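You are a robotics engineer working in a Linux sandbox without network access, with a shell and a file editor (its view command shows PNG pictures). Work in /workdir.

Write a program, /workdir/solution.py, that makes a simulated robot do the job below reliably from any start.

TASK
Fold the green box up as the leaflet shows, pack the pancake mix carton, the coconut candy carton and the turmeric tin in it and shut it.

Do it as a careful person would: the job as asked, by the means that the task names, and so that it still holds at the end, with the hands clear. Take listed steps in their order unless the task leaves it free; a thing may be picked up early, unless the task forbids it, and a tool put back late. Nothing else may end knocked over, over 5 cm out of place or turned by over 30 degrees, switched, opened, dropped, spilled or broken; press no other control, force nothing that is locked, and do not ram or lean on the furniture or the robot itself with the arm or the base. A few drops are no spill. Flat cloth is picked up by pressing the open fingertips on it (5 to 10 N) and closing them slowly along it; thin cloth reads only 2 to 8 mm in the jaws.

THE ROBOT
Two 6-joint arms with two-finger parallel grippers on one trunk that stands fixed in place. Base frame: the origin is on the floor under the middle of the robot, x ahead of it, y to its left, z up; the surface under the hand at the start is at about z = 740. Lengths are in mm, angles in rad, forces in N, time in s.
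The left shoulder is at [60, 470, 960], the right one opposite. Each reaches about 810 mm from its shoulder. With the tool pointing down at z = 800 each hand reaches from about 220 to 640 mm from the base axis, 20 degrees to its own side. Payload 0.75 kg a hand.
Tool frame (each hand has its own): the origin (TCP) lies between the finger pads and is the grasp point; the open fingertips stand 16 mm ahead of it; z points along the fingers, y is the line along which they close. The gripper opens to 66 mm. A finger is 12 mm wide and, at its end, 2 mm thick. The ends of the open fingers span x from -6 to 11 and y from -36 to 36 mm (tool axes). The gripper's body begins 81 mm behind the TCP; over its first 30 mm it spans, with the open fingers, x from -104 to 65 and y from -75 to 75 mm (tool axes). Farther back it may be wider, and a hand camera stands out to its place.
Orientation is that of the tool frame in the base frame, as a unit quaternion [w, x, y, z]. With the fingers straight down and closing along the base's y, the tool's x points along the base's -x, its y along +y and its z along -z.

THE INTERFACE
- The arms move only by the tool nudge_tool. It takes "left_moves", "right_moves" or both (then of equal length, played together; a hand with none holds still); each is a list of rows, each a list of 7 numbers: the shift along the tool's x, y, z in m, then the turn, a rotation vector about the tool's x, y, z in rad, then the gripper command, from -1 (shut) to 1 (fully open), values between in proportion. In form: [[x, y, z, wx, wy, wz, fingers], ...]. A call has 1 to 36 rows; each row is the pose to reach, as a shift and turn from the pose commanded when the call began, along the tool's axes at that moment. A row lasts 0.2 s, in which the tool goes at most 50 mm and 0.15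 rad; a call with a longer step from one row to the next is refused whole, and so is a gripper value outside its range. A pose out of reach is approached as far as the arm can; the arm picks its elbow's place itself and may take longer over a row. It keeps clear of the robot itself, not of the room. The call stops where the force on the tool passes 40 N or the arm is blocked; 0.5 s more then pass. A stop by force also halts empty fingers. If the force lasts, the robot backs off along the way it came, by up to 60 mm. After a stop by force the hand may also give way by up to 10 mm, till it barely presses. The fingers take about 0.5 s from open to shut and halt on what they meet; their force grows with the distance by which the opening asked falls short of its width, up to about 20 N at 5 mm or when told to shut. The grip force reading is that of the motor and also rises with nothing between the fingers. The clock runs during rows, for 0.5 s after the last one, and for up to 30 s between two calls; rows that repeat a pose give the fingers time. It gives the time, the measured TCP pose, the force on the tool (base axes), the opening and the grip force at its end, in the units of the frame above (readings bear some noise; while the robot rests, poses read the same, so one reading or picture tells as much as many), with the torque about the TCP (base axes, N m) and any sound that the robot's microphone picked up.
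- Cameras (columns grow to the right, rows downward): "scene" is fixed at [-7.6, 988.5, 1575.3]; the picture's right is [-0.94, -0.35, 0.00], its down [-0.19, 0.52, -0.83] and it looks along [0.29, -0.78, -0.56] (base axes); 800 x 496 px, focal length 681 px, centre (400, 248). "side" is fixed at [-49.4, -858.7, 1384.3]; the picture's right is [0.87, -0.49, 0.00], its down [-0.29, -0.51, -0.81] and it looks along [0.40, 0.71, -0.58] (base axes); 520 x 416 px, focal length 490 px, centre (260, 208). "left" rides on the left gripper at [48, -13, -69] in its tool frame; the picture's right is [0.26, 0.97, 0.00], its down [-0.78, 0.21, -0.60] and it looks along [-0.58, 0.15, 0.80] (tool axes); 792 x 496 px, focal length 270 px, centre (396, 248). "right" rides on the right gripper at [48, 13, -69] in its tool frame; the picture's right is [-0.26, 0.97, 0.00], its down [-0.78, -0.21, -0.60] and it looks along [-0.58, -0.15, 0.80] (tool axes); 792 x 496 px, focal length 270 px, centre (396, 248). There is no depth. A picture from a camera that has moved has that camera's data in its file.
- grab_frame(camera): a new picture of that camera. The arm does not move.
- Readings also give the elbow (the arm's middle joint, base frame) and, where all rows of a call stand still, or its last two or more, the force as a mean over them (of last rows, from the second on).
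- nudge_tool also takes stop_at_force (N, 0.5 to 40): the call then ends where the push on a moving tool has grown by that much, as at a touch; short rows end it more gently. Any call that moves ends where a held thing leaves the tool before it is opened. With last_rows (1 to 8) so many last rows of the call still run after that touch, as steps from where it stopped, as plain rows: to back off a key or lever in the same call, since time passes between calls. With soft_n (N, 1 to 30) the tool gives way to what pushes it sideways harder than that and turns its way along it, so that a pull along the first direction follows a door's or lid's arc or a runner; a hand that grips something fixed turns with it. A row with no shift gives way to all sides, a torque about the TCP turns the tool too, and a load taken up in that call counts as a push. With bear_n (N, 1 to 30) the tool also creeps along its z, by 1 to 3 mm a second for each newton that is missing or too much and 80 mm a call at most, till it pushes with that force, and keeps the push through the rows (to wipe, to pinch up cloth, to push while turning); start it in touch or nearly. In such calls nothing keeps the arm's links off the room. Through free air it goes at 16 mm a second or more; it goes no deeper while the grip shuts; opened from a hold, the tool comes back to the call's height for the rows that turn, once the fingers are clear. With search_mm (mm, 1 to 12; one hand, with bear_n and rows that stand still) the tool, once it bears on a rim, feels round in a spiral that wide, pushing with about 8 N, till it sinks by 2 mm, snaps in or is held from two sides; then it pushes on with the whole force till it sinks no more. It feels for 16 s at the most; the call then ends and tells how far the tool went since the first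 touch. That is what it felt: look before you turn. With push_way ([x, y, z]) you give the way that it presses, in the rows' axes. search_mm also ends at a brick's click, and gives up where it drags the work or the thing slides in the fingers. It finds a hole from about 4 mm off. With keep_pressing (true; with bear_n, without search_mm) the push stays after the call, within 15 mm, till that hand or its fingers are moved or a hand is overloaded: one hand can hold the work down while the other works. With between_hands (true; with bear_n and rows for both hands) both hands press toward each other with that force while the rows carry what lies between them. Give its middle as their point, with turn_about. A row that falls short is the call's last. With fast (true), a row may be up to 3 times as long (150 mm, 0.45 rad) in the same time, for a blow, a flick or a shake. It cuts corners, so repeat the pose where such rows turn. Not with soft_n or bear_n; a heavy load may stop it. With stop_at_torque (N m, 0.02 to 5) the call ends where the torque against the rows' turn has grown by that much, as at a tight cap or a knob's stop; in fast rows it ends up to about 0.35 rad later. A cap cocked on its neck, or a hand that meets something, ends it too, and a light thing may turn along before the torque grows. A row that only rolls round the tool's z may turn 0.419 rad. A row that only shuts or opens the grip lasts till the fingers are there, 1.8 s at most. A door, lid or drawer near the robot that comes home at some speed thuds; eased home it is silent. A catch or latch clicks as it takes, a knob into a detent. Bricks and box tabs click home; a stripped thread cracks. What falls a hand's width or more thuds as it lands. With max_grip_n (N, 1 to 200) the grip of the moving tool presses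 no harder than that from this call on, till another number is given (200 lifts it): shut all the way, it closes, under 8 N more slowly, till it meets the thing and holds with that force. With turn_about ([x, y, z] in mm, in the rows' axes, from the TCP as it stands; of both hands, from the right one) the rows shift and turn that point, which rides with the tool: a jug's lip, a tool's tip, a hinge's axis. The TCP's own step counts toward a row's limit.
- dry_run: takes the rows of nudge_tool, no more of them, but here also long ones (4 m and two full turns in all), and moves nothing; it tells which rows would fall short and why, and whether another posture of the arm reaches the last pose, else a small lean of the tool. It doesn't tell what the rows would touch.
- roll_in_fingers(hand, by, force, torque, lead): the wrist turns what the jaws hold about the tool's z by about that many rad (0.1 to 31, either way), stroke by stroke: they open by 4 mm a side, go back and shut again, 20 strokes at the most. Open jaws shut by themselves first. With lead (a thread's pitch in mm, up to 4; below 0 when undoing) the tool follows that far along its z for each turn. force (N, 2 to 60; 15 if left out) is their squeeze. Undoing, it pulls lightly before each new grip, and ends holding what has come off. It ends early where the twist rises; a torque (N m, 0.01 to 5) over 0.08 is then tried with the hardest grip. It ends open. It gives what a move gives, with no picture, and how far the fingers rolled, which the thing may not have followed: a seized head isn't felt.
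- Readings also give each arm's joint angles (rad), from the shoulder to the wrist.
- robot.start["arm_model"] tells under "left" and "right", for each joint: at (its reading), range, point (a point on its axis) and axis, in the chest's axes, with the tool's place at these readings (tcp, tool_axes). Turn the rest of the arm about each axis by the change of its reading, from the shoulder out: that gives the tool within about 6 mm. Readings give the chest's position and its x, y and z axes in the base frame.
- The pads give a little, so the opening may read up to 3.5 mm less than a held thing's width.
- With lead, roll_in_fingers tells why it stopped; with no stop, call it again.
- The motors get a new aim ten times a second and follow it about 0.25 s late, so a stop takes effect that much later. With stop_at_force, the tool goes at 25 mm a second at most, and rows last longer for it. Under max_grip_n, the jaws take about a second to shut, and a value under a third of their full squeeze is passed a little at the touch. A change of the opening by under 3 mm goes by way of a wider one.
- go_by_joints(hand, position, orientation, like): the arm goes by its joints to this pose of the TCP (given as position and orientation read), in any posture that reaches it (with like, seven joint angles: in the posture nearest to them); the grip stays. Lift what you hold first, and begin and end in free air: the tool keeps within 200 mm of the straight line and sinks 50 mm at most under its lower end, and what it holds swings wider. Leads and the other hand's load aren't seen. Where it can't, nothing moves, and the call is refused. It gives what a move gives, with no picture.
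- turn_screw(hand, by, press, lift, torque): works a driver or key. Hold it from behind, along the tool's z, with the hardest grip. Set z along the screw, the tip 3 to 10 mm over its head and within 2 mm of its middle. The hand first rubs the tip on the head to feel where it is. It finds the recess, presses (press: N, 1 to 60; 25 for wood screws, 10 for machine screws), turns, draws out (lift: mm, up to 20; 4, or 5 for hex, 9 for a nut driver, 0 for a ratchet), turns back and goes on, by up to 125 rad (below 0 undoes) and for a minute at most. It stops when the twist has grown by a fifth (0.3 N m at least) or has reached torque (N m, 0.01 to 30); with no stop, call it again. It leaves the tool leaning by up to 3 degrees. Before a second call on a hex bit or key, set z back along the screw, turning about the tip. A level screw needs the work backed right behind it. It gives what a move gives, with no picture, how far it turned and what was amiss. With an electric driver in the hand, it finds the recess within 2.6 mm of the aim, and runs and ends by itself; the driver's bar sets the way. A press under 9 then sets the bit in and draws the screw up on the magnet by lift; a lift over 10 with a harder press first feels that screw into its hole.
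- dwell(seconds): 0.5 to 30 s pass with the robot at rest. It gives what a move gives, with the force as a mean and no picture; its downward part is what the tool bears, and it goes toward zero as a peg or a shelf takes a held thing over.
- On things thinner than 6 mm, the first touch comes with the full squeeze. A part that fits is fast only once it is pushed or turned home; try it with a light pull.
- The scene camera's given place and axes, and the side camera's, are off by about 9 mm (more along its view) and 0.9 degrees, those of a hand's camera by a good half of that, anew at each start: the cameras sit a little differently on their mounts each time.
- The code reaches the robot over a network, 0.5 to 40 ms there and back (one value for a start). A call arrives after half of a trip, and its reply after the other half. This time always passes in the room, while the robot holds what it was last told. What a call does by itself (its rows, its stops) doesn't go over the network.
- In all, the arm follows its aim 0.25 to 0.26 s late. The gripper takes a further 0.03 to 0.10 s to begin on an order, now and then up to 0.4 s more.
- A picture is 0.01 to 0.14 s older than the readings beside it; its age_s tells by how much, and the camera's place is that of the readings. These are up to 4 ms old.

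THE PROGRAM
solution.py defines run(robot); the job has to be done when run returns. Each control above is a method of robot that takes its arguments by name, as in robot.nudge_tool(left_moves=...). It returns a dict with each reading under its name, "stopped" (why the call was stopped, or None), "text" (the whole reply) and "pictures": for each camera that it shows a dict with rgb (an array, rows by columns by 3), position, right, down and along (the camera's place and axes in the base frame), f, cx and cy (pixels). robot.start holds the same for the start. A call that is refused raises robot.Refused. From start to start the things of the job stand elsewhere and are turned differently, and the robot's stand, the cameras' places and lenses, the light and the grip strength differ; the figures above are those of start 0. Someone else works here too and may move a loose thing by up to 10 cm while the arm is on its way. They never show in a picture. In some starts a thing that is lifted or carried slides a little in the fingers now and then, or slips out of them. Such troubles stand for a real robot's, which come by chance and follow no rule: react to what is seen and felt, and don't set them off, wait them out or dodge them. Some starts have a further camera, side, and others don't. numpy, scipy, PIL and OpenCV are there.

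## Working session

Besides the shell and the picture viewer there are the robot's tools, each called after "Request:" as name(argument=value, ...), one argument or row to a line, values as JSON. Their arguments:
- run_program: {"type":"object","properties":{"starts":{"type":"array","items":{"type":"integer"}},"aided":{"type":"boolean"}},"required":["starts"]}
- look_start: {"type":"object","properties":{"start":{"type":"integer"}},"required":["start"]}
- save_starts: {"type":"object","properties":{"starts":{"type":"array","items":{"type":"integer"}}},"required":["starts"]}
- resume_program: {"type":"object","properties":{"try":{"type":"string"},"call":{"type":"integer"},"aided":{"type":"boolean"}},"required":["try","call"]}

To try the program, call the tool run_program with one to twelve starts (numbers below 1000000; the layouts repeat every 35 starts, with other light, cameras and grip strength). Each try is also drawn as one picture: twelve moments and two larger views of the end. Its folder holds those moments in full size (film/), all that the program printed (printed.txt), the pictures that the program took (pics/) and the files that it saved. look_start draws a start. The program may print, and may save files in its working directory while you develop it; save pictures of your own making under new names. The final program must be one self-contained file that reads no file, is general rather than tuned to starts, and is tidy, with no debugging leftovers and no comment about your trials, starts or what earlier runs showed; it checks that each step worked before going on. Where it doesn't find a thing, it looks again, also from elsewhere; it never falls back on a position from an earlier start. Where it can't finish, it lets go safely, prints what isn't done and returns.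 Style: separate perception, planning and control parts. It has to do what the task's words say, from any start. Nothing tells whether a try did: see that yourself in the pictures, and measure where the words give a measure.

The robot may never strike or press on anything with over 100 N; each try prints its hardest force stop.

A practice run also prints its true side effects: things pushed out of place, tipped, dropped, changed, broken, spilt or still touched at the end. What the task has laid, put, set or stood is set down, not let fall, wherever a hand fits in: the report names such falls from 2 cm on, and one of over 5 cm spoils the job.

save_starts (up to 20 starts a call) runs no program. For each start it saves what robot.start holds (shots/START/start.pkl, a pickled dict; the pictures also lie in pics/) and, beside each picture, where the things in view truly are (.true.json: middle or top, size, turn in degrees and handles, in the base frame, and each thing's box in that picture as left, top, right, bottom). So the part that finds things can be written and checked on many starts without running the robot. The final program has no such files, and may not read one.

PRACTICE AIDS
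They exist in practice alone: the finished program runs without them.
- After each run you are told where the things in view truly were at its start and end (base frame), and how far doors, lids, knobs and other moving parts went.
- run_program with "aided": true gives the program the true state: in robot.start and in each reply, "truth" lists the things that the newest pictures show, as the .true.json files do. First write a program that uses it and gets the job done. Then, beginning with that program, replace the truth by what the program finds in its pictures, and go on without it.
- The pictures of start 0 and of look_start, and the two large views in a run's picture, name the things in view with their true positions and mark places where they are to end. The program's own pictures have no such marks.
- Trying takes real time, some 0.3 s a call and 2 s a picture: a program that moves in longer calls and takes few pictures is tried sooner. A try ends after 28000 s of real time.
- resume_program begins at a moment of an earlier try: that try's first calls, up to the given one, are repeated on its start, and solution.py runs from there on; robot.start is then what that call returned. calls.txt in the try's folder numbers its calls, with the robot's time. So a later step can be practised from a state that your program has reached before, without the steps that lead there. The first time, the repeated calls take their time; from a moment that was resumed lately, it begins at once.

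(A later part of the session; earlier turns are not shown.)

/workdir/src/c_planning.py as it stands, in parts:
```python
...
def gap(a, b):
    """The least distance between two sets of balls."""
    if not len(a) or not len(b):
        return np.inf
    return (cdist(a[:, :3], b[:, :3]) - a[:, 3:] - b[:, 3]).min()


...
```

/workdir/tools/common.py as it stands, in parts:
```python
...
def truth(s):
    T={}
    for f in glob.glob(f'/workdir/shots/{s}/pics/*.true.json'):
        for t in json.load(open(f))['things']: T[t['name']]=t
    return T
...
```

Request:
run_program(
  starts=[5,9,30,25,13,11],
  aided=true,
)

```text
start 5: the program ran to its end; ended at 367 s after 217 calls; force stops 0; side effects: none; picture: runs/060_start5/film.png
truly, at the start (base frame, mm): green box middle [364.0, 50.0, 741.0], turned 176.0 degrees; pancake mix carton middle [433.0, -427.0, 752.0], turned -94.0 degrees; green box inside top [364.0, 48.0, 743.0], turned 176.0 degrees; coconut candy carton middle [317.0, 367.0, 750.0], turned 100.0 degrees; turmeric tin middle [559.0, 310.0, 751.0], turned 131.0 degrees; green box inner wall middle [375.0, 232.0, 741.0], turned to -0.0 degrees (shut 90.0, open 0.0); green box wall top middle [373.0, 203.0, 741.0], turned to -0.0 degrees (shut 90.0, open 0.0); green box back wall middle [356.0, -73.0, 741.0], turned to -0.0 degrees (shut 90.0, open 0.0); green box lid middle [349.0, -191.0, 741.0], turned to 0.0 degrees (shut 90.0, open 0.0); green box front wall middle [371.0, 173.0, 741.0], turned to -0.0 degrees (shut 90.0, open 0.0); green box right back ear middle [238.0, -65.0, 741.0], turned to 0.0 degrees (shut 90.0, open 0.0); green box right lid wing middle [241.0, -188.0, 741.0], turned to 0.0 degrees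 (shut 90.0, open 0.0); green box left front ear middle [489.0, 165.0, 741.0], turned to -0.0 degrees (shut 90.0, open 0.0); green box left back ear middle [474.0, -80.0, 741.0], turned to 0.0 degrees (shut 90.0, open 0.0); green box left lid wing middle [456.0, -201.0, 741.0], turned to 0.0 degrees (shut 90.0, open 0.0); green box right front ear middle [253.0, 179.0, 741.0], turned to -0.0 degrees (shut 90.0, open 0.0)
truly, at the end (base frame, mm): green box middle [399.0, 12.0, 742.0], turned 169.0 degrees; pancake mix carton middle [415.0, -437.0, 752.0], turned -180.0 degrees; green box inside top [399.0, 10.0, 743.0], turned 169.0 degrees; coconut candy carton middle [317.0, 367.0, 750.0], turned 100.0 degrees; turmeric tin middle [559.0, 310.0, 751.0], turned 131.0 degrees; green box right side middle [311.0, 28.0, 768.0], turned to 94.3 degrees (shut 90.0, open 0.0); green box left side middle [489.0, -5.0, 768.0], turned to 90.8 degrees (shut 90.0, open 0.0); green box right front ear middle [314.0, 145.0, 769.0], turned to -40.2 degrees (shut 90.0, open 0.0); green box front wall middle [422.0, 133.0, 742.0], turned to 0.1 degrees (shut 90.0, open 0.0); green box left front ear middle [525.0, 110.0, 768.0], turned to -28.6 degrees (shut 90.0, open 0.0); green box wall top middle [427.0, 162.0, 742.0], turned to 0.3 degrees (shut 90.0, open 0.0); green box back wall middle [377.0, -109.0, 742.0], turned to -0.0 degrees (shut 90.0, open 0.0); green box left back ear middle [480.0, -125.0, 768.0], turned to -25.8 degrees (shut 90.0, open 0.0); green box right back ear middle [272.0, -82.0, 769.0], turned to -40.2 degrees (shut 90.0, open 0.0); green box inner wall middle [433.0, 191.0, 742.0], turned to -0.0 degrees (shut 90.0, open 0.0); leaflet middle [654.0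, -28.0, 873.0], turned -92.0 degrees
truly, parts that move: green box inner wall turns from 90 (shut) to 0 (open) degrees: -0 at the start, -0 to -0 on the way, -0 at the end; green box wall top turns from 90 (shut) to 0 (open) degrees: -0 at the start, -0 to 0.7 on the way, 0.3 at the end; green box back wall turns from 90 (shut) to 0 (open) degrees: -0 at the start, -0 to 0.2 on the way, -0 at the end; green box lid turns from 90 (shut) to 0 (open) degrees: 0 at the start, -0.2 to 0 on the way, 0 at the end; green box front wall turns from 90 (shut) to 0 (open) degrees: -0 at the start, -0.1 to 0.8 on the way, 0.1 at the end; green box right back ear turns from 90 (shut) to 0 (open) degrees: 0 at the start, -73.2 to 0.1 on the way, -40.2 at the end; green box right lid wing turns from 90 (shut) to 0 (open) degrees: 0 at the start, 0 to 0 on the way, 0 at the end; green box left front ear turns from 90 (shut) to 0 (open) degrees: -0 at the start, -55.1 to -0 on the way, -28.6 at the end
survey 2470 [354.  50.] edge 188.0 leaflet [544. -20.]
  plan carrying the pancake mix carton 0.5
  spot pancake [ 2. 12.] 0.69
pancake right width 54.4 [ 420. -440.]
  plan sliding the blank 0.1
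  plan sliding the blank 0.1
STATE t92 [379.  18.] 173 {}
  plan the far side 9.3
== far side right -78 30 1 pin [-90.  -0.   1.] [ 0.61 -0.42 -0.67]
n1 t-11 g6 e3 r24 a0.1 kept1.4[1.3 r52 u-1.5 w18 F7,5][13.2 r12 u36.5 w0 F4,-2] pin [ 0  0 24]
n1 t-11 g7 e3 r7 a13.2[7.5 r50 u-7.0 w29 F2,13][75.7 r41 u-1.9 w14 F7,-0] pin [-1  0 24]
held tip [-33.9  17.5] r,u 38.1 -0.6 F [ 5. 19.] ang 153.7 [0. 0.]
  plan sliding the blank 0.1
  plan sliding the blank 0.1
STATE t213 [384.  15.] 170 {'fs': 91, 'ffe': -29, 'fbe': -26}
  plan the near side 7.3
== near side left -40 10 1 pin [-105.   15.    1.] [ 0.1   0.63 -0.77]
n1 t-11 g6 e3 r24 a0.1 kept1.2[1.0 r51 u-2.0 w48 F10,16][0.3 r-6 u52.8 w0 F2,1] pin [ 2 -1 20]
n1 t-11 g6 e3 r24 a0.3 kept1.0[0.9 r51 u-1.9 w49 F11,15][78.9 r50 u-1.6 w35 F6,-0] pin [ 2 -1 20]
held tip [-38.1  15.9] r,u 41.3 -1.4 F [ 8. 11.] ang 159.4 [0. 0.]
STATE t367 [389.  13.] 170 {'ns': 94, 'nfe': -40, 'nbe': -40, 'fs': 91, 'ffe': -29, 'fbe': -26}

start 9: the program ran to its end; ended at 673 s after 418 calls; force stops 1, the hardest at 44 N; side effects: none; picture: runs/060_start9/film.png
truly, at the start (base frame, mm): green box middle [332.0, 31.0, 741.0], turned 144.0 degrees; pancake mix carton middle [544.0, -431.0, 752.0], turned -118.0 degrees; green box inside top [331.0, 29.0, 743.0], turned 144.0 degrees; coconut candy carton middle [399.0, 324.0, 750.0], turned -102.0 degrees; turmeric tin middle [314.0, 377.0, 751.0], turned 150.0 degrees; green box inner wall middle [438.0, 179.0, 741.0], turned to -0.0 degrees (shut 90.0, open 0.0); green box wall top middle [421.0, 155.0, 741.0], turned to -0.0 degrees (shut 90.0, open 0.0); green box front wall middle [404.0, 131.0, 741.0], turned to -0.0 degrees (shut 90.0, open 0.0); green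 box right front ear middle [307.0, 199.0, 741.0], turned to -0.0 degrees (shut 90.0, open 0.0); green box left front ear middle [499.0, 62.0, 741.0], turned to -0.0 degrees (shut 90.0, open 0.0); green box right side middle [236.0, 99.0, 741.0], turned to 0.0 degrees (shut 90.0, open 0.0); green box back wall middle [260.0, -70.0, 741.0], turned to -0.0 degrees (shut 90.0, open 0.0); leaflet middle [650.0, 23.0, 873.0], turned -94.0 degrees; green box left back ear middle [356.0, -138.0, 741.0], turned to 0.0 degrees (shut 90.0, open 0.0); green box left side middle [428.0, -38.0, 741.0], turned to -0.0 degrees (shut 90.0, open 0.0); green box lid middle [191.0, -166.0, 741.0], turned to -0.0 degrees (shut 90.0, open 0.0)
truly, at the end (base frame, mm): green box middle [380.0, 4.0, 741.0], turned 169.0 degrees; pancake mix carton middle [544.0, -431.0, 752.0], turned -118.0 degrees; green box inside top [379.0, 2.0, 743.0], turned 169.0 degrees; coconut candy carton middle [456.0, 417.0, 750.0], turned -180.0 degrees; turmeric tin middle [314.0, 377.0, 751.0], turned 150.0 degrees; green box left side middle [488.0, -17.0, 761.0], turned to 46.0 degrees (shut 90.0, open 0.0); green box front wall middle [403.0, 125.0, 742.0], turned to 0.4 degrees (shut 90.0, open 0.0); green box wall top middle [409.0, 154.0, 742.0], turned to 0.0 degrees (shut 90.0, open 0.0); green box right side middle [264.0, 27.0, 742.0], turned to 0.5 degrees (shut 90.0, open 0.0); green box left front ear middle [511.0, 103.0, 761.0], turned to 0.1 degrees (shut 90.0, open 0.0); green box right front ear middle [287.0, 147.0, 742.0], turned to 0.5 degrees (shut 90.0, open 0.0); green box back wall middle [356.0, -117.0, 741.0], turned to -0.0 degrees (shut 90.0, open 0.0); green box inner wall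 middle [415.0, 183.0, 742.0], turned to -0.1 degrees (shut 90.0, open 0.0); green box left back ear middle [464.0, -137.0, 761.0], turned to 0.2 degrees (shut 90.0, open 0.0); green box right back ear middle [241.0, -94.0, 742.0], turned to 0.8 degrees (shut 90.0, open 0.0); leaflet middle [651.0, 23.0, 873.0], turned -94.0 degrees
truly, parts that move: green box inner wall turns from 90 (shut) to 0 (open) degrees: -0 at the start, -0.1 to -0 on the way, -0.1 at the end; green box wall top turns from 90 (shut) to 0 (open) degrees: -0 at the start, -0 to 0.4 on the way, 0 at the end; green box front wall turns from 90 (shut) to 0 (open) degrees: -0 at the start, -0.1 to 0.8 on the way, 0.4 at the end; green box right front ear turns from 90 (shut) to 0 (open) degrees: -0 at the start, -0 to 0.5 on the way, 0.5 at the end; green box left front ear turns from 90 (shut) to 0 (open) degrees: -0 at the start, -0 to 0.4 on the way, 0.1 at the end; green box right side turns from 90 (shut) to 0 (open) degrees: 0 at the start, 0 to 1.8 on the way, 0.5 at the end; green box back wall turns from 90 (shut) to 0 (open) degrees: -0 at the start, -0 to 0.3 on the way, -0 at the end; green box left back ear turns from 90 (shut) to 0 (open) degrees: 0 at the start, 0 to 0.6 on the way, 0.2 at the end
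survey 2230 [338.  32.] edge 208.0 leaflet [560.  32.]
  plan carrying the coconut candy carton 0.5
  spot coconut [-1. -1.] 1.0
coconut left width 44.2 [460. 420.]
  plan sliding the blank 0.1
  plan sliding the blank 0.1
STATE t94 [395.  14.] 169 {}
  plan the far side 7.9
== far side right -78 30 1 pin [-90.  -0.   1.] [ 0.62 -0.41 -0.67]
n0 t-8 g8 e4 r7 a0.1[0.0 r54 u4.0 w21 F5,12][0.1 r6 u44.5 w0 F2,-1] pin [ 0  1 22]
n0 t-8 g8 e4 r7 a0.1[0.0 r52 u3.8 w20 F4,11][0.1 r3 u41.3 w0 F2,-1] pin [ 0  0 22]
n1 t-11 g7 e3 r7 a0.1 kept1.3[0.0 r53 u3.8 w13 F6,9][0.1 r7 u43.7 w0 F1,-0] pin [ 1  0 22]
n1 t-11 g7 e3 r7 a0.1 kept1.3[0.0 r53 u3.5 w13 F5,11][0.1 r9 u44.8 w0 F1,-1] pin [ 0 -1 22]
n1 t-11 g6 e3 r24 a0.1 kept1.3[1.2 r53 u2.1 w18 F6,8][9.7 r19 u46.3 w0 F1,0] pin [ 0  0 22]
n1 t-11 g7 e3 r7 a9.7[6.6 r52 u-3.3 w28 F4,12][66.0 r50 u-1.4 w14 F9,-1] pin [-7  6 28]
stopped: stopped in row 4 (left hand): the force on the tool passed its limit at 44 N (the readings are from after the stop) (hand on the other arm); the commanded pose is now the measured one [array([-1.3,  1.5,  3.7]), array([ 1.4, -2. , -2.1])]
FAIL stopped in row 4 (left hand): the force on the tool passed its limit at 44 N (the readings are from after the stop) (hand on the other arm); the commanded pose is now the measured one
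  plan sliding the blank 0.1
  plan sliding the blank 9.0
STATE t302 [385.  17.] 169 {'fs': 47}
  plan the near side 7.3
== near side left -40 10 1 pin [-105.   15.    1.] [ 0.1   0.63 -0.77]
n0 t-8 g8 e4 r7 a0.6[0.3 r52 u-2.5 w38 F15,18][0.0 r-7 u48.0 w7 F2,1] pin [ 2 -1 17]
n0 t-8 g8 e4 r7 a0.0[0.0 r51 u-2.1 w38 F16,20][0.1 r3 u45.9 w18 F2,1] pin [ 3 -1 19]
n1 t-11 g7 e3 r7 a0.1 kept1.6[1.3 r51 u-3.2 w47 F11,15][0.0 r0 u48.4 w25 F2,1] pin [ 3 -2 22]
n1 t-11 g7 e3 r7 a0.0 kept1.6[1.4 r52 u-3.3 w49 F12,18][0.0 r4 u48.6 w28 F2,0] pin [ 2 -1 22]
n1 t-11 g6 e3 r24 a0.0 kept0.2[0.1 r51 u-2.0 w50 F12,16][0.2 r-12 u49.6 w0 F2,1] pin [ 2 -1 21]
n1 t-11 g6 e3 r24 a0.2 kept1.6[1.3 r52 u-3.2 w51 F11,16][0.0 r-12 u50.7 w0 F2,0] pin [ 3 -1 21]
n0 t-8 g8 e4 r7 a0.0[-0.0 r51 u-2.2 w42 F15,21][0.0 r0 u43.6 w19 F2,1] pin [ 4  0 20]
FAIL the near side could not be lifted
STATE t673 [386.   5.] 169 {'fs': 46}

start 30: the program ran to its end; ended at 511 s after 363 calls; force stops 0; side effects: none; picture: runs/060_start30/film.png
truly, at the start (base frame, mm): green box middle [439.0, 249.0, 741.0], turned -177.0 degrees; pancake mix carton middle [351.0, -335.0, 752.0], turned -5.0 degrees; green box inside top [439.0, 247.0, 743.0], turned -177.0 degrees; coconut candy carton middle [418.0, 548.0, 750.0], turned 80.0 degrees; turmeric tin middle [316.0, 519.0, 751.0], turned 2.0 degrees; green box right lid wing middle [343.0, -1.0, 741.0], turned to 0.0 degrees (shut 90.0, open 0.0); green box right back ear middle [327.0, 121.0, 741.0], turned to 0.0 degrees (shut 90.0, open 0.0); green box inner wall middle [431.0, 431.0, 741.0], turned to -0.0 degrees (shut 90.0, open 0.0); green box wall top middle [432.0, 402.0, 741.0], turned to -0.0 degrees (shut 90.0, open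 0.0); green box front wall middle [434.0, 372.0, 741.0], turned to -0.0 degrees (shut 90.0, open 0.0); green box lid middle [451.0, 8.0, 741.0], turned to 0.0 degrees (shut 90.0, open 0.0); green box right front ear middle [316.0, 366.0, 741.0], turned to -0.0 degrees (shut 90.0, open 0.0); green box back wall middle [445.0, 126.0, 741.0], turned to -0.0 degrees (shut 90.0, open 0.0); green box right side middle [321.0, 244.0, 741.0], turned to 0.0 degrees (shut 90.0, open 0.0); green box left front ear middle [551.0, 377.0, 741.0], turned to -0.0 degrees (shut 90.0, open 0.0); green box lid flap middle [456.0, -105.0, 741.0], turned to 0.0 degrees (shut 90.0, open 0.0)
truly, at the end (base frame, mm): green box middle [404.0, 17.0, 742.0], turned 173.0 degrees; pancake mix carton middle [359.0, -412.0, 752.0], turned 0.0 degrees; green box inside top [404.0, 15.0, 743.0], turned 173.0 degrees; coconut candy carton middle [418.0, 548.0, 750.0], turned 80.0 degrees; turmeric tin middle [316.0, 519.0, 751.0], turned 2.0 degrees; green box right side middle [315.0, 28.0, 768.0], turned to 94.1 degrees (shut 90.0, open 0.0); green box front wall middle [419.0, 139.0, 742.0], turned to 0.1 degrees (shut 90.0, open 0.0); green box right front ear middle [311.0, 145.0, 769.0], turned to -39.2 degrees (shut 90.0, open 0.0); green box wall top middle [423.0, 169.0, 742.0], turned to 0.4 degrees (shut 90.0, open 0.0); green box inner wall middle [427.0, 198.0, 742.0], turned to -0.1 degrees (shut 90.0, open 0.0); green box left front ear middle [536.0, 124.0, 742.0], turned to 0.4 degrees (shut 90.0, open 0.0); green box left side middle [522.0, 2.0, 742.0], turned to 0.2 degrees (shut 90.0, open 0.0); green box right back ear middle [283.0, -85.0, 769.0], turned to -39.1 degrees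 (shut 90.0, open 0.0); green box back wall middle [389.0, -106.0, 742.0], turned to -0.0 degrees (shut 90.0, open 0.0); green box left back ear middle [507.0, -119.0, 742.0], turned to 0.4 degrees (shut 90.0, open 0.0); green box right lid wing middle [268.0, -213.0, 742.0], turned to 0.1 degrees (shut 90.0, open 0.0)
truly, parts that move: green box right lid wing turns from 90 (shut) to 0 (open) degrees: 0 at the start, 0 to 0.1 on the way, 0.1 at the end; green box right back ear turns from 90 (shut) to 0 (open) degrees: 0 at the start, -72.1 to 0.3 on the way, -39.1 at the end; green box inner wall turns from 90 (shut) to 0 (open) degrees: -0 at the start, -0.1 to -0 on the way, -0.1 at the end; green box wall top turns from 90 (shut) to 0 (open) degrees: -0 at the start, -0 to 0.6 on the way, 0.4 at the end; green box front wall turns from 90 (shut) to 0 (open) degrees: -0 at the start, -0.1 to 0.7 on the way, 0.1 at the end; green box lid turns from 90 (shut) to 0 (open) degrees: 0 at the start, -0.3 to 0.2 on the way, -0 at the end; green box right front ear turns from 90 (shut) to 0 (open) degrees: -0 at the start, -72.1 to 0.3 on the way, -39.2 at the end; green box back wall turns from 90 (shut) to 0 (open) degrees: -0 at the start, -0.1 to 0.3 on the way, -0 at the end
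survey 2910 [443. 244.] edge 232.0 leaflet [676. 180.]
  plan carrying the pancake mix carton 0.0
  spot pancake [-1.  2.] 0.79
pancake right width 54.2 [ 360. -420.]
  plan sliding the blank 0.1
  plan sliding the blank 2.5
  plan sliding the blank 0.1
  plan sliding the blank 0.1
STATE t108 [393.  18.] 172 {}
  plan the far side 7.5
== far side right -78 30 1 pin [-90.   0.   1.] [ 0.62 -0.41 -0.67]
n0 t-8 g8 e4 r7 a0.1[0.1 r54 u-1.0 w25 F8,5][0.4 r4 u36.2 w0 F3,-1] pin [ 0  0 21]
n0 t-8 g8 e4 r7 a0.4[0.1 r55 u-0.9 w24 F9,7][0.1 r4 u36.5 w0 F3,-1] pin [-1  0 20]
n1 t-11 g7 e3 r7 a0.1 kept1.5[0.1 r55 u-0.7 w16 F8,3][0.2 r6 u38.6 w1 F2,-1] pin [ 0  0 21]
n1 t-11 g7 e3 r7 a0.2 kept1.4[1.3 r56 u-1.8 w18 F8,5][0.1 r9 u39.6 w0 F2,-0] pin [ 0  0 22]
n1 t-11 g6 e3 r24 a0.1 kept1.5[1.3 r55 u-1.5 w18 F6,8][0.1 r9 u40.9 w0 F2,-1] pin [-1 -1 22]
n1 t-11 g6 e3 r24 a0.1 kept1.0[0.6 r55 u-1.0 w16 F8,7][0.1 r-1 u42.9 w0 F1,-1] pin [-2  0 21]
n0 t-8 g8 e4 r7 a0.1[0.1 r55 u-0.3 w22 F10,9][0.1 r-9 u44.2 w0 F1,0] pin [-3  0 20]
FAIL the far side could not be lifted
  plan sliding the blank 0.1
  plan sliding the blank 0.1
  plan sliding the blank 0.1
  plan sliding the blank 0.1
STATE t379 [400.  13.] 170 {}
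  plan the near side 7.0
== near side right -40 -20 1 pin [-90. -15.   1.] [-0.1  -0.63 -0.77]
n0 t-8 g8 e4 r7 a0.4[0.2 r50 u-0.4 w18 F9,7][0.0 r-8 u44.2 w0 F1,0] pin [ 2 -1 20]
n0 t-8 g8 e4 r7 a0.0[-0.0 r50 u-0.3 w17 F9,7][0.6 r-7 u44.3 w0 F1,-0] pin [ 3 -1 20]
n1 t-11 g7 e3 r7 a0.6 kept1.2[1.1 r50 u-1.1 w16 F9,8][82.5 r48 u1.7 w2 F5,1] pin [ 5 -2 20]
held tip [-37.4  14.6] r,u 40.2 -0.2 F [ 7. 11.] ang 159.0 [0. 0.]
STATE t511 [405.  13.] 172 {'ns': 94, 'nfe': -39, 'nbe': -39}

start 25: the program ran to its end; ended at 328 s after 207 calls; force stops 0; side effects: none; picture: runs/060_start25/film.png
truly, at the start (base frame, mm): green box middle [373.0, -59.0, 741.0], turned 165.0 degrees; pancake mix carton middle [463.0, -484.0, 752.0], turned -158.0 degrees; green box inside top [372.0, -60.0, 743.0], turned 165.0 degrees; coconut candy carton middle [448.0, 234.0, 750.0], turned 4.0 degrees; turmeric tin middle [314.0, 267.0, 751.0], turned -145.0 degrees; green box back wall middle [340.0, -177.0, 741.0], turned to -0.0 degrees (shut 90.0, open 0.0); green box left back ear middle [454.0, -208.0, 741.0], turned to 0.0 degrees (shut 90.0, open 0.0); green box right front ear middle [292.0, 91.0, 741.0], turned to -0.0 degrees (shut 90.0, open 0.0); green box wall top middle [413.0, 89.0, 741.0], turned to -0.0 degrees (shut 90.0, open 0.0); green box lid middle [308.0, -291.0, 741.0], turned to 0.0 degrees (shut 90.0, open 0.0); green box inner wall middle [421.0, 117.0, 741.0], turned to -0.0 degrees (shut 90.0, open 0.0); green box front wall middle [405.0, 60.0, 741.0], turned to -0.0 degrees (shut 90.0, open 0.0); green box left lid wing middle [411.0, -323.0, 741.0], turned to 0.0 degrees (shut 90.0, open 0.0); green box right back ear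 middle [226.0, -145.0, 741.0], turned to 0.0 degrees (shut 90.0, open 0.0); green box left side middle [486.0, -90.0, 741.0], turned to 0.0 degrees (shut 90.0, open 0.0); green box right side middle [259.0, -27.0, 741.0], turned to 0.0 degrees (shut 90.0, open 0.0)
truly, at the end (base frame, mm): green box middle [398.0, 19.0, 741.0], turned 171.0 degrees; pancake mix carton middle [463.0, -484.0, 752.0], turned -158.0 degrees; green box inside top [398.0, 17.0, 743.0], turned 171.0 degrees; coconut candy carton middle [460.0, 418.0, 750.0], turned 1.0 degrees; turmeric tin middle [323.0, 398.0, 751.0], turned -145.0 degrees; green box right side middle [310.0, 33.0, 768.0], turned to 94.5 degrees (shut 90.0, open 0.0); green box left side middle [488.0, 5.0, 768.0], turned to 91.9 degrees (shut 90.0, open 0.0); green box back wall middle [380.0, -103.0, 741.0], turned to -0.0 degrees (shut 90.0, open 0.0); green box right front ear middle [309.0, 150.0, 769.0], turned to -40.8 degrees (shut 90.0, open 0.0); green box left back ear middle [483.0, -115.0, 768.0], turned to -26.9 degrees (shut 90.0, open 0.0); green box right back ear middle [274.0, -79.0, 769.0], turned to -40.8 degrees (shut 90.0, open 0.0); green box front wall middle [417.0, 141.0, 742.0], turned to 0.1 degrees (shut 90.0, open 0.0); green box left front ear middle [521.0, 120.0, 768.0], turned to -31.4 degrees (shut 90.0, open 0.0); green box wall top middle [422.0, 171.0, 742.0], turned to 0.4 degrees (shut 90.0, open 0.0); green box inner wall middle [426.0, 200.0, 742.0], turned to -0.0 degrees (shut 90.0, open 0.0); green box lid middle [362.0, -219.0, 741.0], turned to 0.0 degrees (shut 90.0, open 0.0)
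truly, parts that move: green box back wall turns from 90 (shut) to 0 (open) degrees: -0 at the start, -0 to 0.3 on the way, -0 at the end; green box left back ear turns from 90 (shut) to 0 (open) degrees: 0 at the start, -50.5 to 0.2 on the way, -26.9 at the end; green box right front ear turns from 90 (shut) to 0 (open) degrees: -0 at the start, -74.3 to -0 on the way, -40.8 at the end; green box wall top turns from 90 (shut) to 0 (open) degrees: -0 at the start, -0 to 0.5 on the way, 0.4 at the end; green box lid turns from 90 (shut) to 0 (open) degrees: 0 at the start, -0.3 to 0 on the way, 0 at the end; green box inner wall turns from 90 (shut) to 0 (open) degrees: -0 at the start, -0 to -0 on the way, -0 at the end; green box front wall turns from 90 (shut) to 0 (open) degrees: -0 at the start, -0.1 to 0.8 on the way, 0.1 at the end; green box left lid wing turns from 90 (shut) to 0 (open) degrees: 0 at the start, 0 to 0.1 on the way, 0.1 at the end
survey 2741 [370. -60.] edge 180.0 leaflet [608. -44.]
  plan carrying the turmeric tin 0.0
  spot turmeri [-4. -1.] 0.73
turmeri left width 51.8 [320. 400.]
  plan carrying the coconut candy carton 0.0
  spot coconut [0. 0.] 0.99
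coconut left width 44.0 [460. 420.]
  plan sliding the blank 0.1
  plan sliding the blank 0.1
STATE t115 [395.  13.] 170 {}
  plan the far side 7.1
== far side right -78 30 1 pin [-90.  -0.   1.] [ 0.62 -0.41 -0.67]
n1 t-11 g7 e3 r7 a0.1 kept1.3[1.1 r52 u0.7 w17 F6,7][15.4 r17 u40.5 w0 F3,-1] pin [ 0  0 21]
n1 t-11 g7 e3 r7 a15.4[5.2 r53 u-3.5 w27 F3,14][70.8 r47 u-2.8 w12 F8,0] pin [ 0  0 22]
held tip [-33.2  18.1] r,u 37.7 -2.0 F [ 3. 27.] ang 154.5 [1. 3.]
  plan sliding the blank 0.1
  plan sliding the blank 0.1
STATE t236 [392.  16.] 170 {'fs': 92, 'ffe': -32, 'fbe': -27}
  plan the near side 7.3
== near side left 0 10 1 pin [-105.   15.    1.] [ 0.12  0.63 -0.77]
n1 t-11 g7 e3 r7 a0.2 kept1.4[1.2 r53 u-1.6 w46 F12,16][78.2 r49 u-1.2 w29 F6,0] pin [ 1 -1 19]
held tip [-40.5  15.7] r,u 43.4 -0.7 F [ 8. 11.] ang 159.7 [0. 0.]
STATE t328 [396.  17.] 170 {'ns': 94, 'nfe': -41, 'nbe': -41, 'fs': 92, 'ffe': -31, 'fbe': -27}

start 13: the program crashed; ended at 416 s after 323 calls; force stops 0; side effects: none; picture: runs/060_start13/film.png
truly, at the start (base frame, mm): green box middle [448.0, 80.0, 741.0], turned 179.0 degrees; pancake mix carton middle [529.0, -398.0, 752.0], turned -151.0 degrees; green box inside top [448.0, 78.0, 743.0], turned 179.0 degrees; coconut candy carton middle [477.0, 421.0, 750.0], turned 116.0 degrees; turmeric tin middle [354.0, 388.0, 751.0], turned 96.0 degrees; green box right back ear middle [329.0, -41.0, 741.0], turned to 0.0 degrees (shut 90.0, open 0.0); green box right lid wing middle [338.0, -164.0, 741.0], turned to 0.0 degrees (shut 90.0, open 0.0); green box back wall middle [447.0, -43.0, 741.0], turned to -0.0 degrees (shut 90.0, open 0.0); green box lid middle [446.0, -161.0, 741.0], turned to 0.0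 degrees (shut 90.0, open 0.0); green box right side middle [330.0, 81.0, 741.0], turned to 0.0 degrees (shut 90.0, open 0.0); green box inner wall middle [450.0, 262.0, 741.0], turned to -0.0 degrees (shut 90.0, open 0.0); green box wall top middle [450.0, 233.0, 741.0], turned to -0.0 degrees (shut 90.0, open 0.0); green box lid flap middle [445.0, -275.0, 741.0], turned to 0.0 degrees (shut 90.0, open 0.0); green box left back ear middle [565.0, -44.0, 741.0], turned to 0.0 degrees (shut 90.0, open 0.0); green box left lid wing middle [554.0, -166.0, 741.0], turned to 0.0 degrees (shut 90.0, open 0.0); green box front wall middle [450.0, 203.0, 741.0], turned to -0.0 degrees (shut 90.0, open 0.0)
truly, at the end (base frame, mm): green box middle [345.0, 14.0, 741.0], turned 147.0 degrees; pancake mix carton middle [527.0, -365.0, 752.0], turned -154.0 degrees; green box inside top [344.0, 12.0, 743.0], turned 147.0 degrees; coconut candy carton middle [486.0, 417.0, 750.0], turned 180.0 degrees; turmeric tin middle [324.0, 398.0, 751.0], turned 96.0 degrees; green box left side middle [444.0, -51.0, 742.0], turned to 0.3 degrees (shut 90.0, open 0.0); green box left back ear middle [377.0, -153.0, 742.0], turned to 1.1 degrees (shut 90.0, open 0.0); green box back wall middle [278.0, -90.0, 742.0], turned to 0.1 degrees (shut 90.0, open 0.0); green box left front ear middle [511.0, 52.0, 742.0], turned to 0.0 degrees (shut 90.0, open 0.0); green box front wall middle [412.0, 117.0, 742.0], turned to 0.8 degrees (shut 90.0, open 0.0); green box right side middle [246.0, 78.0, 742.0], turned to 0.3 degrees (shut 90.0, open 0.0); green box left lid wing middle [302.0, -250.0, 742.0], turned to 0.1 degrees (shut 90.0, open 0.0); green box right back ear middle [179.0,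 -25.0, 742.0], turned to 0.1 degrees (shut 90.0, open 0.0); green box wall top middle [428.0, 142.0, 742.0], turned to 0.1 degrees (shut 90.0, open 0.0); green box lid middle [213.0, -188.0, 742.0], turned to -0.2 degrees (shut 90.0, open 0.0); green box inner wall middle [445.0, 167.0, 743.0], turned to -0.0 degrees (shut 90.0, open 0.0)
truly, parts that move: green box right back ear turns from 90 (shut) to 0 (open) degrees: 0 at the start, 0 to 0.1 on the way, 0.1 at the end; green box right lid wing turns from 90 (shut) to 0 (open) degrees: 0 at the start, 0 to 0 on the way, 0 at the end; green box back wall turns from 90 (shut) to 0 (open) degrees: -0 at the start, -0 to 0.2 on the way, 0.1 at the end; green box lid turns from 90 (shut) to 0 (open) degrees: 0 at the start, -0.2 to 0.1 on the way, -0.2 at the end; green box right side turns from 90 (shut) to 0 (open) degrees: 0 at the start, 0 to 0.3 on the way, 0.3 at the end; green box inner wall turns from 90 (shut) to 0 (open) degrees: -0 at the start, -0 to -0 on the way, -0 at the end; green box wall top turns from 90 (shut) to 0 (open) degrees: -0 at the start, -0 to 0.6 on the way, 0.1 at the end; green box lid flap turns from 90 (shut) to 0 (open) degrees: 0 at the start, 0 to 0 on the way, -0 at the end
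survey 3147 [447.  83.] edge 280.0 leaflet [660. 104.]
  plan carrying the coconut candy carton 0.4
  spot coconut [-0. -2.] 0.92
coconut left width 44.0 [480. 420.]
  plan carrying the pancake mix carton 0.2
  spot pancake [3. 2.] 0.9
pancake right width 54.2 [ 520. -440.]
stopped: stopped in row 9 (right hand): the held thing left the tool; the commanded pose is now the measured one [array([ 0.6, -0.8, -0.2]), array([-4. , -0.8, -1. ])]
  plan carrying the turmeric tin 0.0
  spot turmeri [ 0. -2.] 0.75
turmeri left width 51.3 [320. 400.]
  plan sliding the blank 0.1
  plan sliding the blank 0.6
  plan sliding the blank 0.1
  plan sliding the blank 0.1
STATE t152 [394.  16.] 173 {}
  plan the far side 7.6
== far side right -78 30 1 pin [-90.   0.   1.] [ 0.62 -0.41 -0.67]
n1 t-11 g7 e3 r7 a0.0 kept1.0[-0.1 r51 u4.3 w0 F4,12][0.0 r-3 u37.5 w0 F4,-2] pin [ 0  1 17]
n1 t-11 g7 e3 r7 a0.1 kept0.1[-0.0 r53 u2.0 w12 F3,10][0.8 r9 u39.6 w0 F3,-1] pin [ 1  0 24]
n1 t-11 g6 e3 r24 a0.8 kept0.7[0.0 r53 u1.8 w14 F3,7][0.3 r6 u38.0 w0 F3,-1] pin [ 1  0 24]
n1 t-11 g6 e3 r24 a0.3 kept0.9[0.0 r51 u1.4 w13 F1,8][0.1 r8 u40.6 w0 F2,-1] pin [-1  0 25]
n0 t-8 g8 e4 r7 a0.1[0.0 r52 u1.0 w20 F2,7][0.1 r5 u40.5 w0 F2,-0] pin [ 0  0 25]
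n0 t-8 g8 e4 r7 a0.1[0.1 r51 u1.0 w19 F4,5][0.1 r5 u39.1 w0 F2,0] pin [ 0  1 24]
n1 t-11 g7 e3 r7 a0.1 kept0.1[0.2 r52 u1.3 w12 F8,2][0.3 r6 u40.1 w0 F1,-1] pin [ 0  0 25]
FAIL the far side could not be lifted
  plan sliding the blank 0.1
Traceback (most recent call last):
  File "solution.py", line 1973, in run
    J.drag(target)
    ~~~~~~^^^^^^^^
  File "solution.py", line 1444, in drag
    plans = plan_drag(self.arms, self.box, place, self.table_edge, self.obstacles())
  File "solution.py", line 1040, in plan_drag
    plans[hand] = best_of(found, "sliding the blank")
                  ~~~~~~~^^^^^^^^^^^^^^^^^^^^^^^^^^^^
  File "solution.py", line 761, in best_of
    raise Failed(f"no arm posture was found for {what}")
<run_path>.Failed: no arm posture was found for sliding the blank

start 11: the program crashed; ended at 67 s after 46 calls; force stops 1, the hardest at 40 N; side effects: none; picture: runs/060_start11/film.png
truly, at the start (base frame, mm): green box middle [495.0, 30.0, 741.0], turned 173.0 degrees; pancake mix carton middle [516.0, -467.0, 752.0], turned -68.0 degrees; green box inside top [495.0, 28.0, 743.0], turned 173.0 degrees; coconut candy carton middle [593.0, 405.0, 750.0], turned -107.0 degrees; turmeric tin middle [488.0, 431.0, 751.0], turned -15.0 degrees; green box right back ear middle [362.0, -77.0, 741.0], turned to 0.0 degrees (shut 90.0, open 0.0); green box right lid wing middle [357.0, -199.0, 741.0], turned to 0.0 degrees (shut 90.0, open 0.0); green box right front ear middle [393.0, 166.0, 741.0], turned to -0.0 degrees (shut 90.0, open 0.0); green box back wall middle [479.0, -92.0, 741.0], turned to -0.0 degrees (shut 90.0, open 0.0); green box inner wall middle [518.0, 211.0, 741.0], turned to -0.0 degrees (shut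 90.0, open 0.0); green box right side middle [378.0, 45.0, 741.0], turned to 0.0 degrees (shut 90.0, open 0.0); green box wall top middle [514.0, 182.0, 741.0], turned to -0.0 degrees (shut 90.0, open 0.0); green box lid middle [465.0, -209.0, 741.0], turned to 0.0 degrees (shut 90.0, open 0.0); green box front wall middle [510.0, 152.0, 741.0], turned to -0.0 degrees (shut 90.0, open 0.0); green box lid flap middle [450.0, -322.0, 741.0], turned to 0.0 degrees (shut 90.0, open 0.0); green box left back ear middle [597.0, -106.0, 741.0], turned to 0.0 degrees (shut 90.0, open 0.0)
truly, at the end (base frame, mm): green box middle [495.0, 30.0, 741.0], turned 173.0 degrees; pancake mix carton middle [516.0, -467.0, 752.0], turned -68.0 degrees; green box inside top [495.0, 28.0, 743.0], turned 173.0 degrees; coconut candy carton middle [593.0, 405.0, 750.0], turned -107.0 degrees; turmeric tin middle [488.0, 431.0, 751.0], turned -15.0 degrees; green box right front ear middle [393.0, 166.0, 741.0], turned to -0.0 degrees (shut 90.0, open 0.0); green box inner wall middle [518.0, 211.0, 741.0], turned to -0.0 degrees (shut 90.0, open 0.0); green box wall top middle [514.0, 182.0, 741.0], turned to -0.0 degrees (shut 90.0, open 0.0); green box front wall middle [510.0, 152.0, 741.0], turned to -0.0 degrees (shut 90.0, open 0.0); green box lid flap middle [450.0, -322.0, 741.0], turned to 0.0 degrees (shut 90.0, open 0.0); green box right side middle [378.0, 45.0, 741.0], turned to 0.0 degrees (shut 90.0, open 0.0); green box left front ear middle [627.0, 137.0, 741.0], turned to -0.0 degrees (shut 90.0, open 0.0); green box left lid wing middle [571.0, -226.0, 741.0], turned to 0.0 degrees (shut 90.0, open 0.0)
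truly, parts that move: green box right back ear turns from 90 (shut) to 0 (open) degrees: 0 at the start, 0 to 0 on the way, 0 at the end; green box right lid wing turns from 90 (shut) to 0 (open) degrees: 0 at the start, 0 to 0 on the way, 0 at the end; green box right front ear turns from 90 (shut) to 0 (open) degrees: -0 at the start, -0 to -0 on the way, -0 at the end; green box back wall turns from 90 (shut) to 0 (open) degrees: -0 at the start, -0 to -0 on the way, -0 at the end; green box inner wall turns from 90 (shut) to 0 (open) degrees: -0 at the start, -0 to -0 on the way, -0 at the end; green box right side turns from 90 (shut) to 0 (open) degrees: 0 at the start, 0 to 0 on the way, 0 at the end; green box wall top turns from 90 (shut) to 0 (open) degrees: -0 at the start, -0 to -0 on the way, -0 at the end; green box lid turns from 90 (shut) to 0 (open) degrees: 0 at the start, 0 to 0 on the way, 0 at the end
survey 3139 [498.  35.] edge 332.0 leaflet [748.  24.]
  plan carrying the pancake mix carton 0.4
  spot pancake [  43. -216.] 0.35
stopped: stopped in row 1 (right hand): the force on the tool passed its limit at 40 N (the readings are from after the stop); the commanded pose is now the measured one [array([ 1.4, -0.2,  0.8]), array([ 0. ,  0.2, -0.5])]
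Traceback (most recent call last):
  File "solution.py", line 1967, in run
    J.make_room(target)
    ~~~~~~~~~~~^^^^^^^^
  File "solution.py", line 1401, in make_room
    self.carry(name, free_spot(name, self.places[name], self.box, target, self.table, self.obstacles(name)))
    ~~~~~~~~~~^^^^^^^^^^^^^^^^^^^^^^^^^^^^^^^^^^^^^^^^^^^^^^^^^^^^^^^^^^^^^^^^^^^^^^^^^^^^^^^^^^^^^^^^^^^^^^
  File "solution.py", line 1695, in carry
    hands.set_grip(worker, [0.0] * 3, 200)
    ~~~~~~~~~~~~~~^^^^^^^^^^^^^^^^^^^^^^^^
  File "solution.py", line 1251, in set_grip
    return self.send({name: [(self[name].told, width) for width in widths]}, max_grip_n=force)
           ~~~~~~~~~^^^^^^^^^^^^^^^^^^^^^^^^^^^^^^^^^^^^^^^^^^^^^^^^^^^^^^^^^^^^^^^^^^^^^^^^^^
  File "solution.py", line 1846, in _saving_send
    return _save(self,_send(self,*a,**k))
                      ~~~~~^^^^^^^^^^^^^
  File "solution.py", line 1310, in send
    raise Stopped(why)
<run_path>.Stopped: stopped in row 1 (right hand): the force on the tool passed its limit at 40 N (the readings are from after the stop); the commanded pose is now the measured one
```

```bash
cd /workdir
cut -c1-260 runs/056_start12/printed.txt | head -30; python3 - <<'E'
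import sys; sys.path.insert(0,'/workdir/tools')
from common import *
T=truth(5)
for n in ('green box','green box lid','pancake mix carton','turmeric tin'): print(T[n])
E
grep -n "def raise_end" -A62 tmp/src_056/e_job.py
```

```text
resumed at 78.40_382.5_-40.2.pkl off 0.40
STATE [407.  72.] -174 {}
  plan lifting the lid 0.0
  plan holding the box 1.5
press {'left': (array([-3.5,  7.5, 18.2]), 12.0)}
  down 3.8 2.5 0.9;  down 2.6 1.1 0.4;  down 1.4 0.8 0.5;  down 0.2 -0.0 6.1;  down -1.0 -0.0 9.6;edge w25 tip [228.6  -1.6] r,u 228.6 -2.3 F [7. 6.] ang 0.2 [0. 4.]
raised w25 tip [214.6  78.8] r,u 228.6 0.7 F [ 8. -1.] ang 20.0 [-0.  3.]
lowered w26 tip [226.3  30.7] r,u 228.3 0.5 F [9. 1.] ang 7.6 [-0.  3.]
STATE [407.  72.] -173 {'lid': 4}
  down 3.8 3.4 1.0;  down 2.6 3.0 0.6;  down 1.4 1.5 0.2;  down 0.2 0.7 0.4;  down -1.0 0.2 2.0;  down -2.2 0.3 4.8;  down -3.4 0.1 7.8;under tip [229.2  -1.2] r,u 228.7 -15.2 F [21. 16.] ang 3.5 [-1.  2.]
up tip [153.  158.1] r,u 219.8 -9.4 F [ 1. -2.] ang 48.4 [-1.  2.]
STATE [406.  73.] -172 {'lid': 16}
  plan the far side 7.2
== far side left 0 -20 -1 7 pin [-90.  -0.   1.] [ 0.09  0.64 -0.77]
  plan holding the box 0.1
press {'right': (array([-0.2, -0.8, 10.1]), 4.0)}
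rocked [406.0, 73.0, 747.0] -172.0 1 {'lid': 4.3, 'back wall': -3.6}
under [406.0, 73.0, 743.0] -172.0 1 {'lid': 2.9, 'back wall': -3.5}
let go [406.0, 73.0, 743.0] -172.0 0 {'lid': 6.3, 'back wall': -2.4}
press {'right': (array([-2.1, -5.3, 19.7]), 12.0)}
pinned tip [43.6  7.4] r,u 43.6 7.4 F [ 3. -2.] ang 0.0 [0. 1.]
over tip [40.1 15.2] r,u 40.1 15.2 F [ 3. -3.] ang 0.0 [0. 1.]
over tip [24.2 29.6] r,u 24.2 29.6 F [ 4. -1.] ang 0.0 [0. 1.]
over tip [-3.4 39.2] r,u -3.4 39.2 F [ 1. -1.] ang 0.0 [0. 1.]
over tip [-36.   26.4] r,u -36.0 26.4 F [-3.  0.] ang 0.0 [0. 1.]
down tip [-33.3  15.9] r,u -33.3 15.9 F [-3.  1.] ang 0.0 [0. 1.]
held tip [-32.5  15.7] r,u -32.5 15.7 F [-2.  1.] ang 0.0 [0. 1.]
done tip [21.1 83.5] r,u 21.1 83.5 F [-0. -2.] ang 0.0 [0. 1.]
STATE [406.  74.] -172 {'lid': 7}
  plan the near side 6.1
{'name': 'green box', 'centre': [364.0, 50.0, 741.0], 'size': [183.0, 193.0, 3.0], 'yaw': 176.0, 'tilt': 0, 'foot_top_z': [740.0, 743.0], 'box': [25, 0, 268, 144]}
{'name': 'green box lid', 'centre': [349.0, -191.0, 741.0], 'moves': 'turns', 'axis': [-1.0, 0.06, 0.0], 'pivot': [354.0, -100.0, 741.0], 'now': 0.0, 'shut_open': [90.0, 0.0]}
{'name': 'pancake mix carton', 'centre': [433.0, -427.0, 752.0], 'size': [130.0, 55.0, 24.0], 'yaw': -94.0, 'tilt': 0, 'foot_top_z': [740.0, 764.0]}
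{'name': 'turmeric tin', 'centre': [559.0, 310.0, 751.0], 'size': [54.0, 54.0, 22.0], 'yaw': 131.0, 'tilt': 0, 'foot_top_z': [740.0, 762.0], 'box': [361, 227, 399, 265]}
151:    def raise_end(self, stance):
152-        """Lift the far end of the blank by friction on its edge, so that it comes to rest a little off the table."""
153-        hands, hand = self.hands, self.hands["right"]
154-        hands.move({"right": [stance.way(stance.OUTER, stance.length + 14, 9, SCOOP)]}, max_grip_n=200)
155-        hands.settle("right")
156-        self.touch_down("right", stance.way(stance.OUTER, stance.length + 14, -CARD / 2, SCOOP))
157-        hands.set_grip("right", [0.0] * 6, 4)
158-        self.report("edge w%.0f" % hand.width, "right", stance)  # DEBUG
159-        first = stance.place(hand.pose, stance.OUTER, hand.width)[1]
160-        hand.restart_from(holding_way(stance, 0, first - 7, -9))
161-        ways = [holding_way(stance, 0, first - low, -7) for low in (5, 3, 3)]
162-        ways += [edge_way(stance, a, first, hand.width) for a in (0.2, 0.6, 1.2, 2, 3.5, 5.5, 8, 11, 14, 17, 20, 21, 21, 21, 21)]
163-        hands.move({"right": ways}, step=13, free=False, slew=0.008, max_grip_n=5)
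164-        self.report("raised w%.0f" % hand.width, "right", stance)  # DEBUG
165-        hands.move({"right": [edge_way(stance, a, first, hand.width) for a in (21, 21, 17, 12, 8)]}, step=13, free=False, max_grip_n=5)
166-        self.report("lowered w%.0f" % hand.width, "right", stance)  # DEBUG
167-        hands.set_grip("right", [OPEN] * 2, 200)
168-
169-    def wedge_end(self, stance, angle):
170-        """Slide the shut fingers under the far end of the blank and fold it up well beyond where it is to rest."""
171-        hands, hand = self.hands, self.hands["right"]
172-        beside = stance.way(stance.INNER, stance.length + 12, UNDER, stance.scoop, 0.0)
173-        hands.move({"right": [stance.way(stance.INNER, stance.length + 42, 30, stance.scoop, OPEN), beside.shifted(14 * Z)]},
174-                   step=12, free=False)
175-        low = UNDER
176-        if stance.edge(angle)[1] < UNDER + 9:
177-            self.touch_down("right", stance.way(stance.INNER, stance.length + 12, -CARD / 2, stance.scoop, 0.0))
178-            low = stance.place(hand.pose, stance.INNER, 0.0)[1] + 0.5
179-        hands.move({"right": [stance.way(stance.INNER, stance.length + out, low, stance.scoop, 0.0) for out in (12, -20)]},
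180-                   step=6, free=False)
181-        self.report("under", "right", stance)  # DEBUG
182-        hands.move({"right": [wedge_way(stance, a, 1.5) for a in np.linspace(max(angle, 6), LID_SET, 9)]}, step=14, free=False)
183-        hands.dwell(2)
184-        self.report("up", "right", stance)  # DEBUG
185-        ways = [wedge_way(stance, a) for a in np.linspace(LID_SET, 14, 6)]
186-        hands.move({"right": ways + [ways[-1].shifted(stance.frame[:3, :3] @ (42, 0, 0))]}, step=14, free=False)
187-
188-    def precrease(self, name):
189-        """Fold the lid up a little way, so that it stays off the table."""
190-        stance, swept = plan_precrease(self.arms, self.box, name, self.fixed)
191-        avoid = [(swept, 16, 0), (standing_balls(self.box), 5, 0), (self.fixed, 15, 0)]
192-        if self.packed:
193-            pin = plan_carton_pin(self.arms, self.box, avoid)
194-        else:
195-            pin = plan_pin(self.arms["left"], self.box, [(0, 132)], avoid)
196-        self.park("left")
197-        self.go("right", stance.way(stance.OUTER, stance.length + 14, 30, SCOOP))
198-        self.press({"left": pin}, 20)
199-        self.raise_end(stance)
200-        self.locate()
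201-        state(self)  # DEBUG
202-        self.wedge_end(Stance(self.box, name, stance.along, stance.lean, stance.flip, -28), self.angle(name))
203-        self.let_up("left")
204-        self.locate()
205-
206-    def push_over(self, worker, stance, final, hold):
207-        """Fold a panel that lies on the fingers over to some degrees, and hold it there."""
208-        hands, hand, finger = self.hands, self.hands[worker], stance.INNER
209-        radius, over = stance.length - 10, min(final, 132)
210-
211-        def tip():
212-            return stance.place(hand.pose, finger, 0.0)
213-
```

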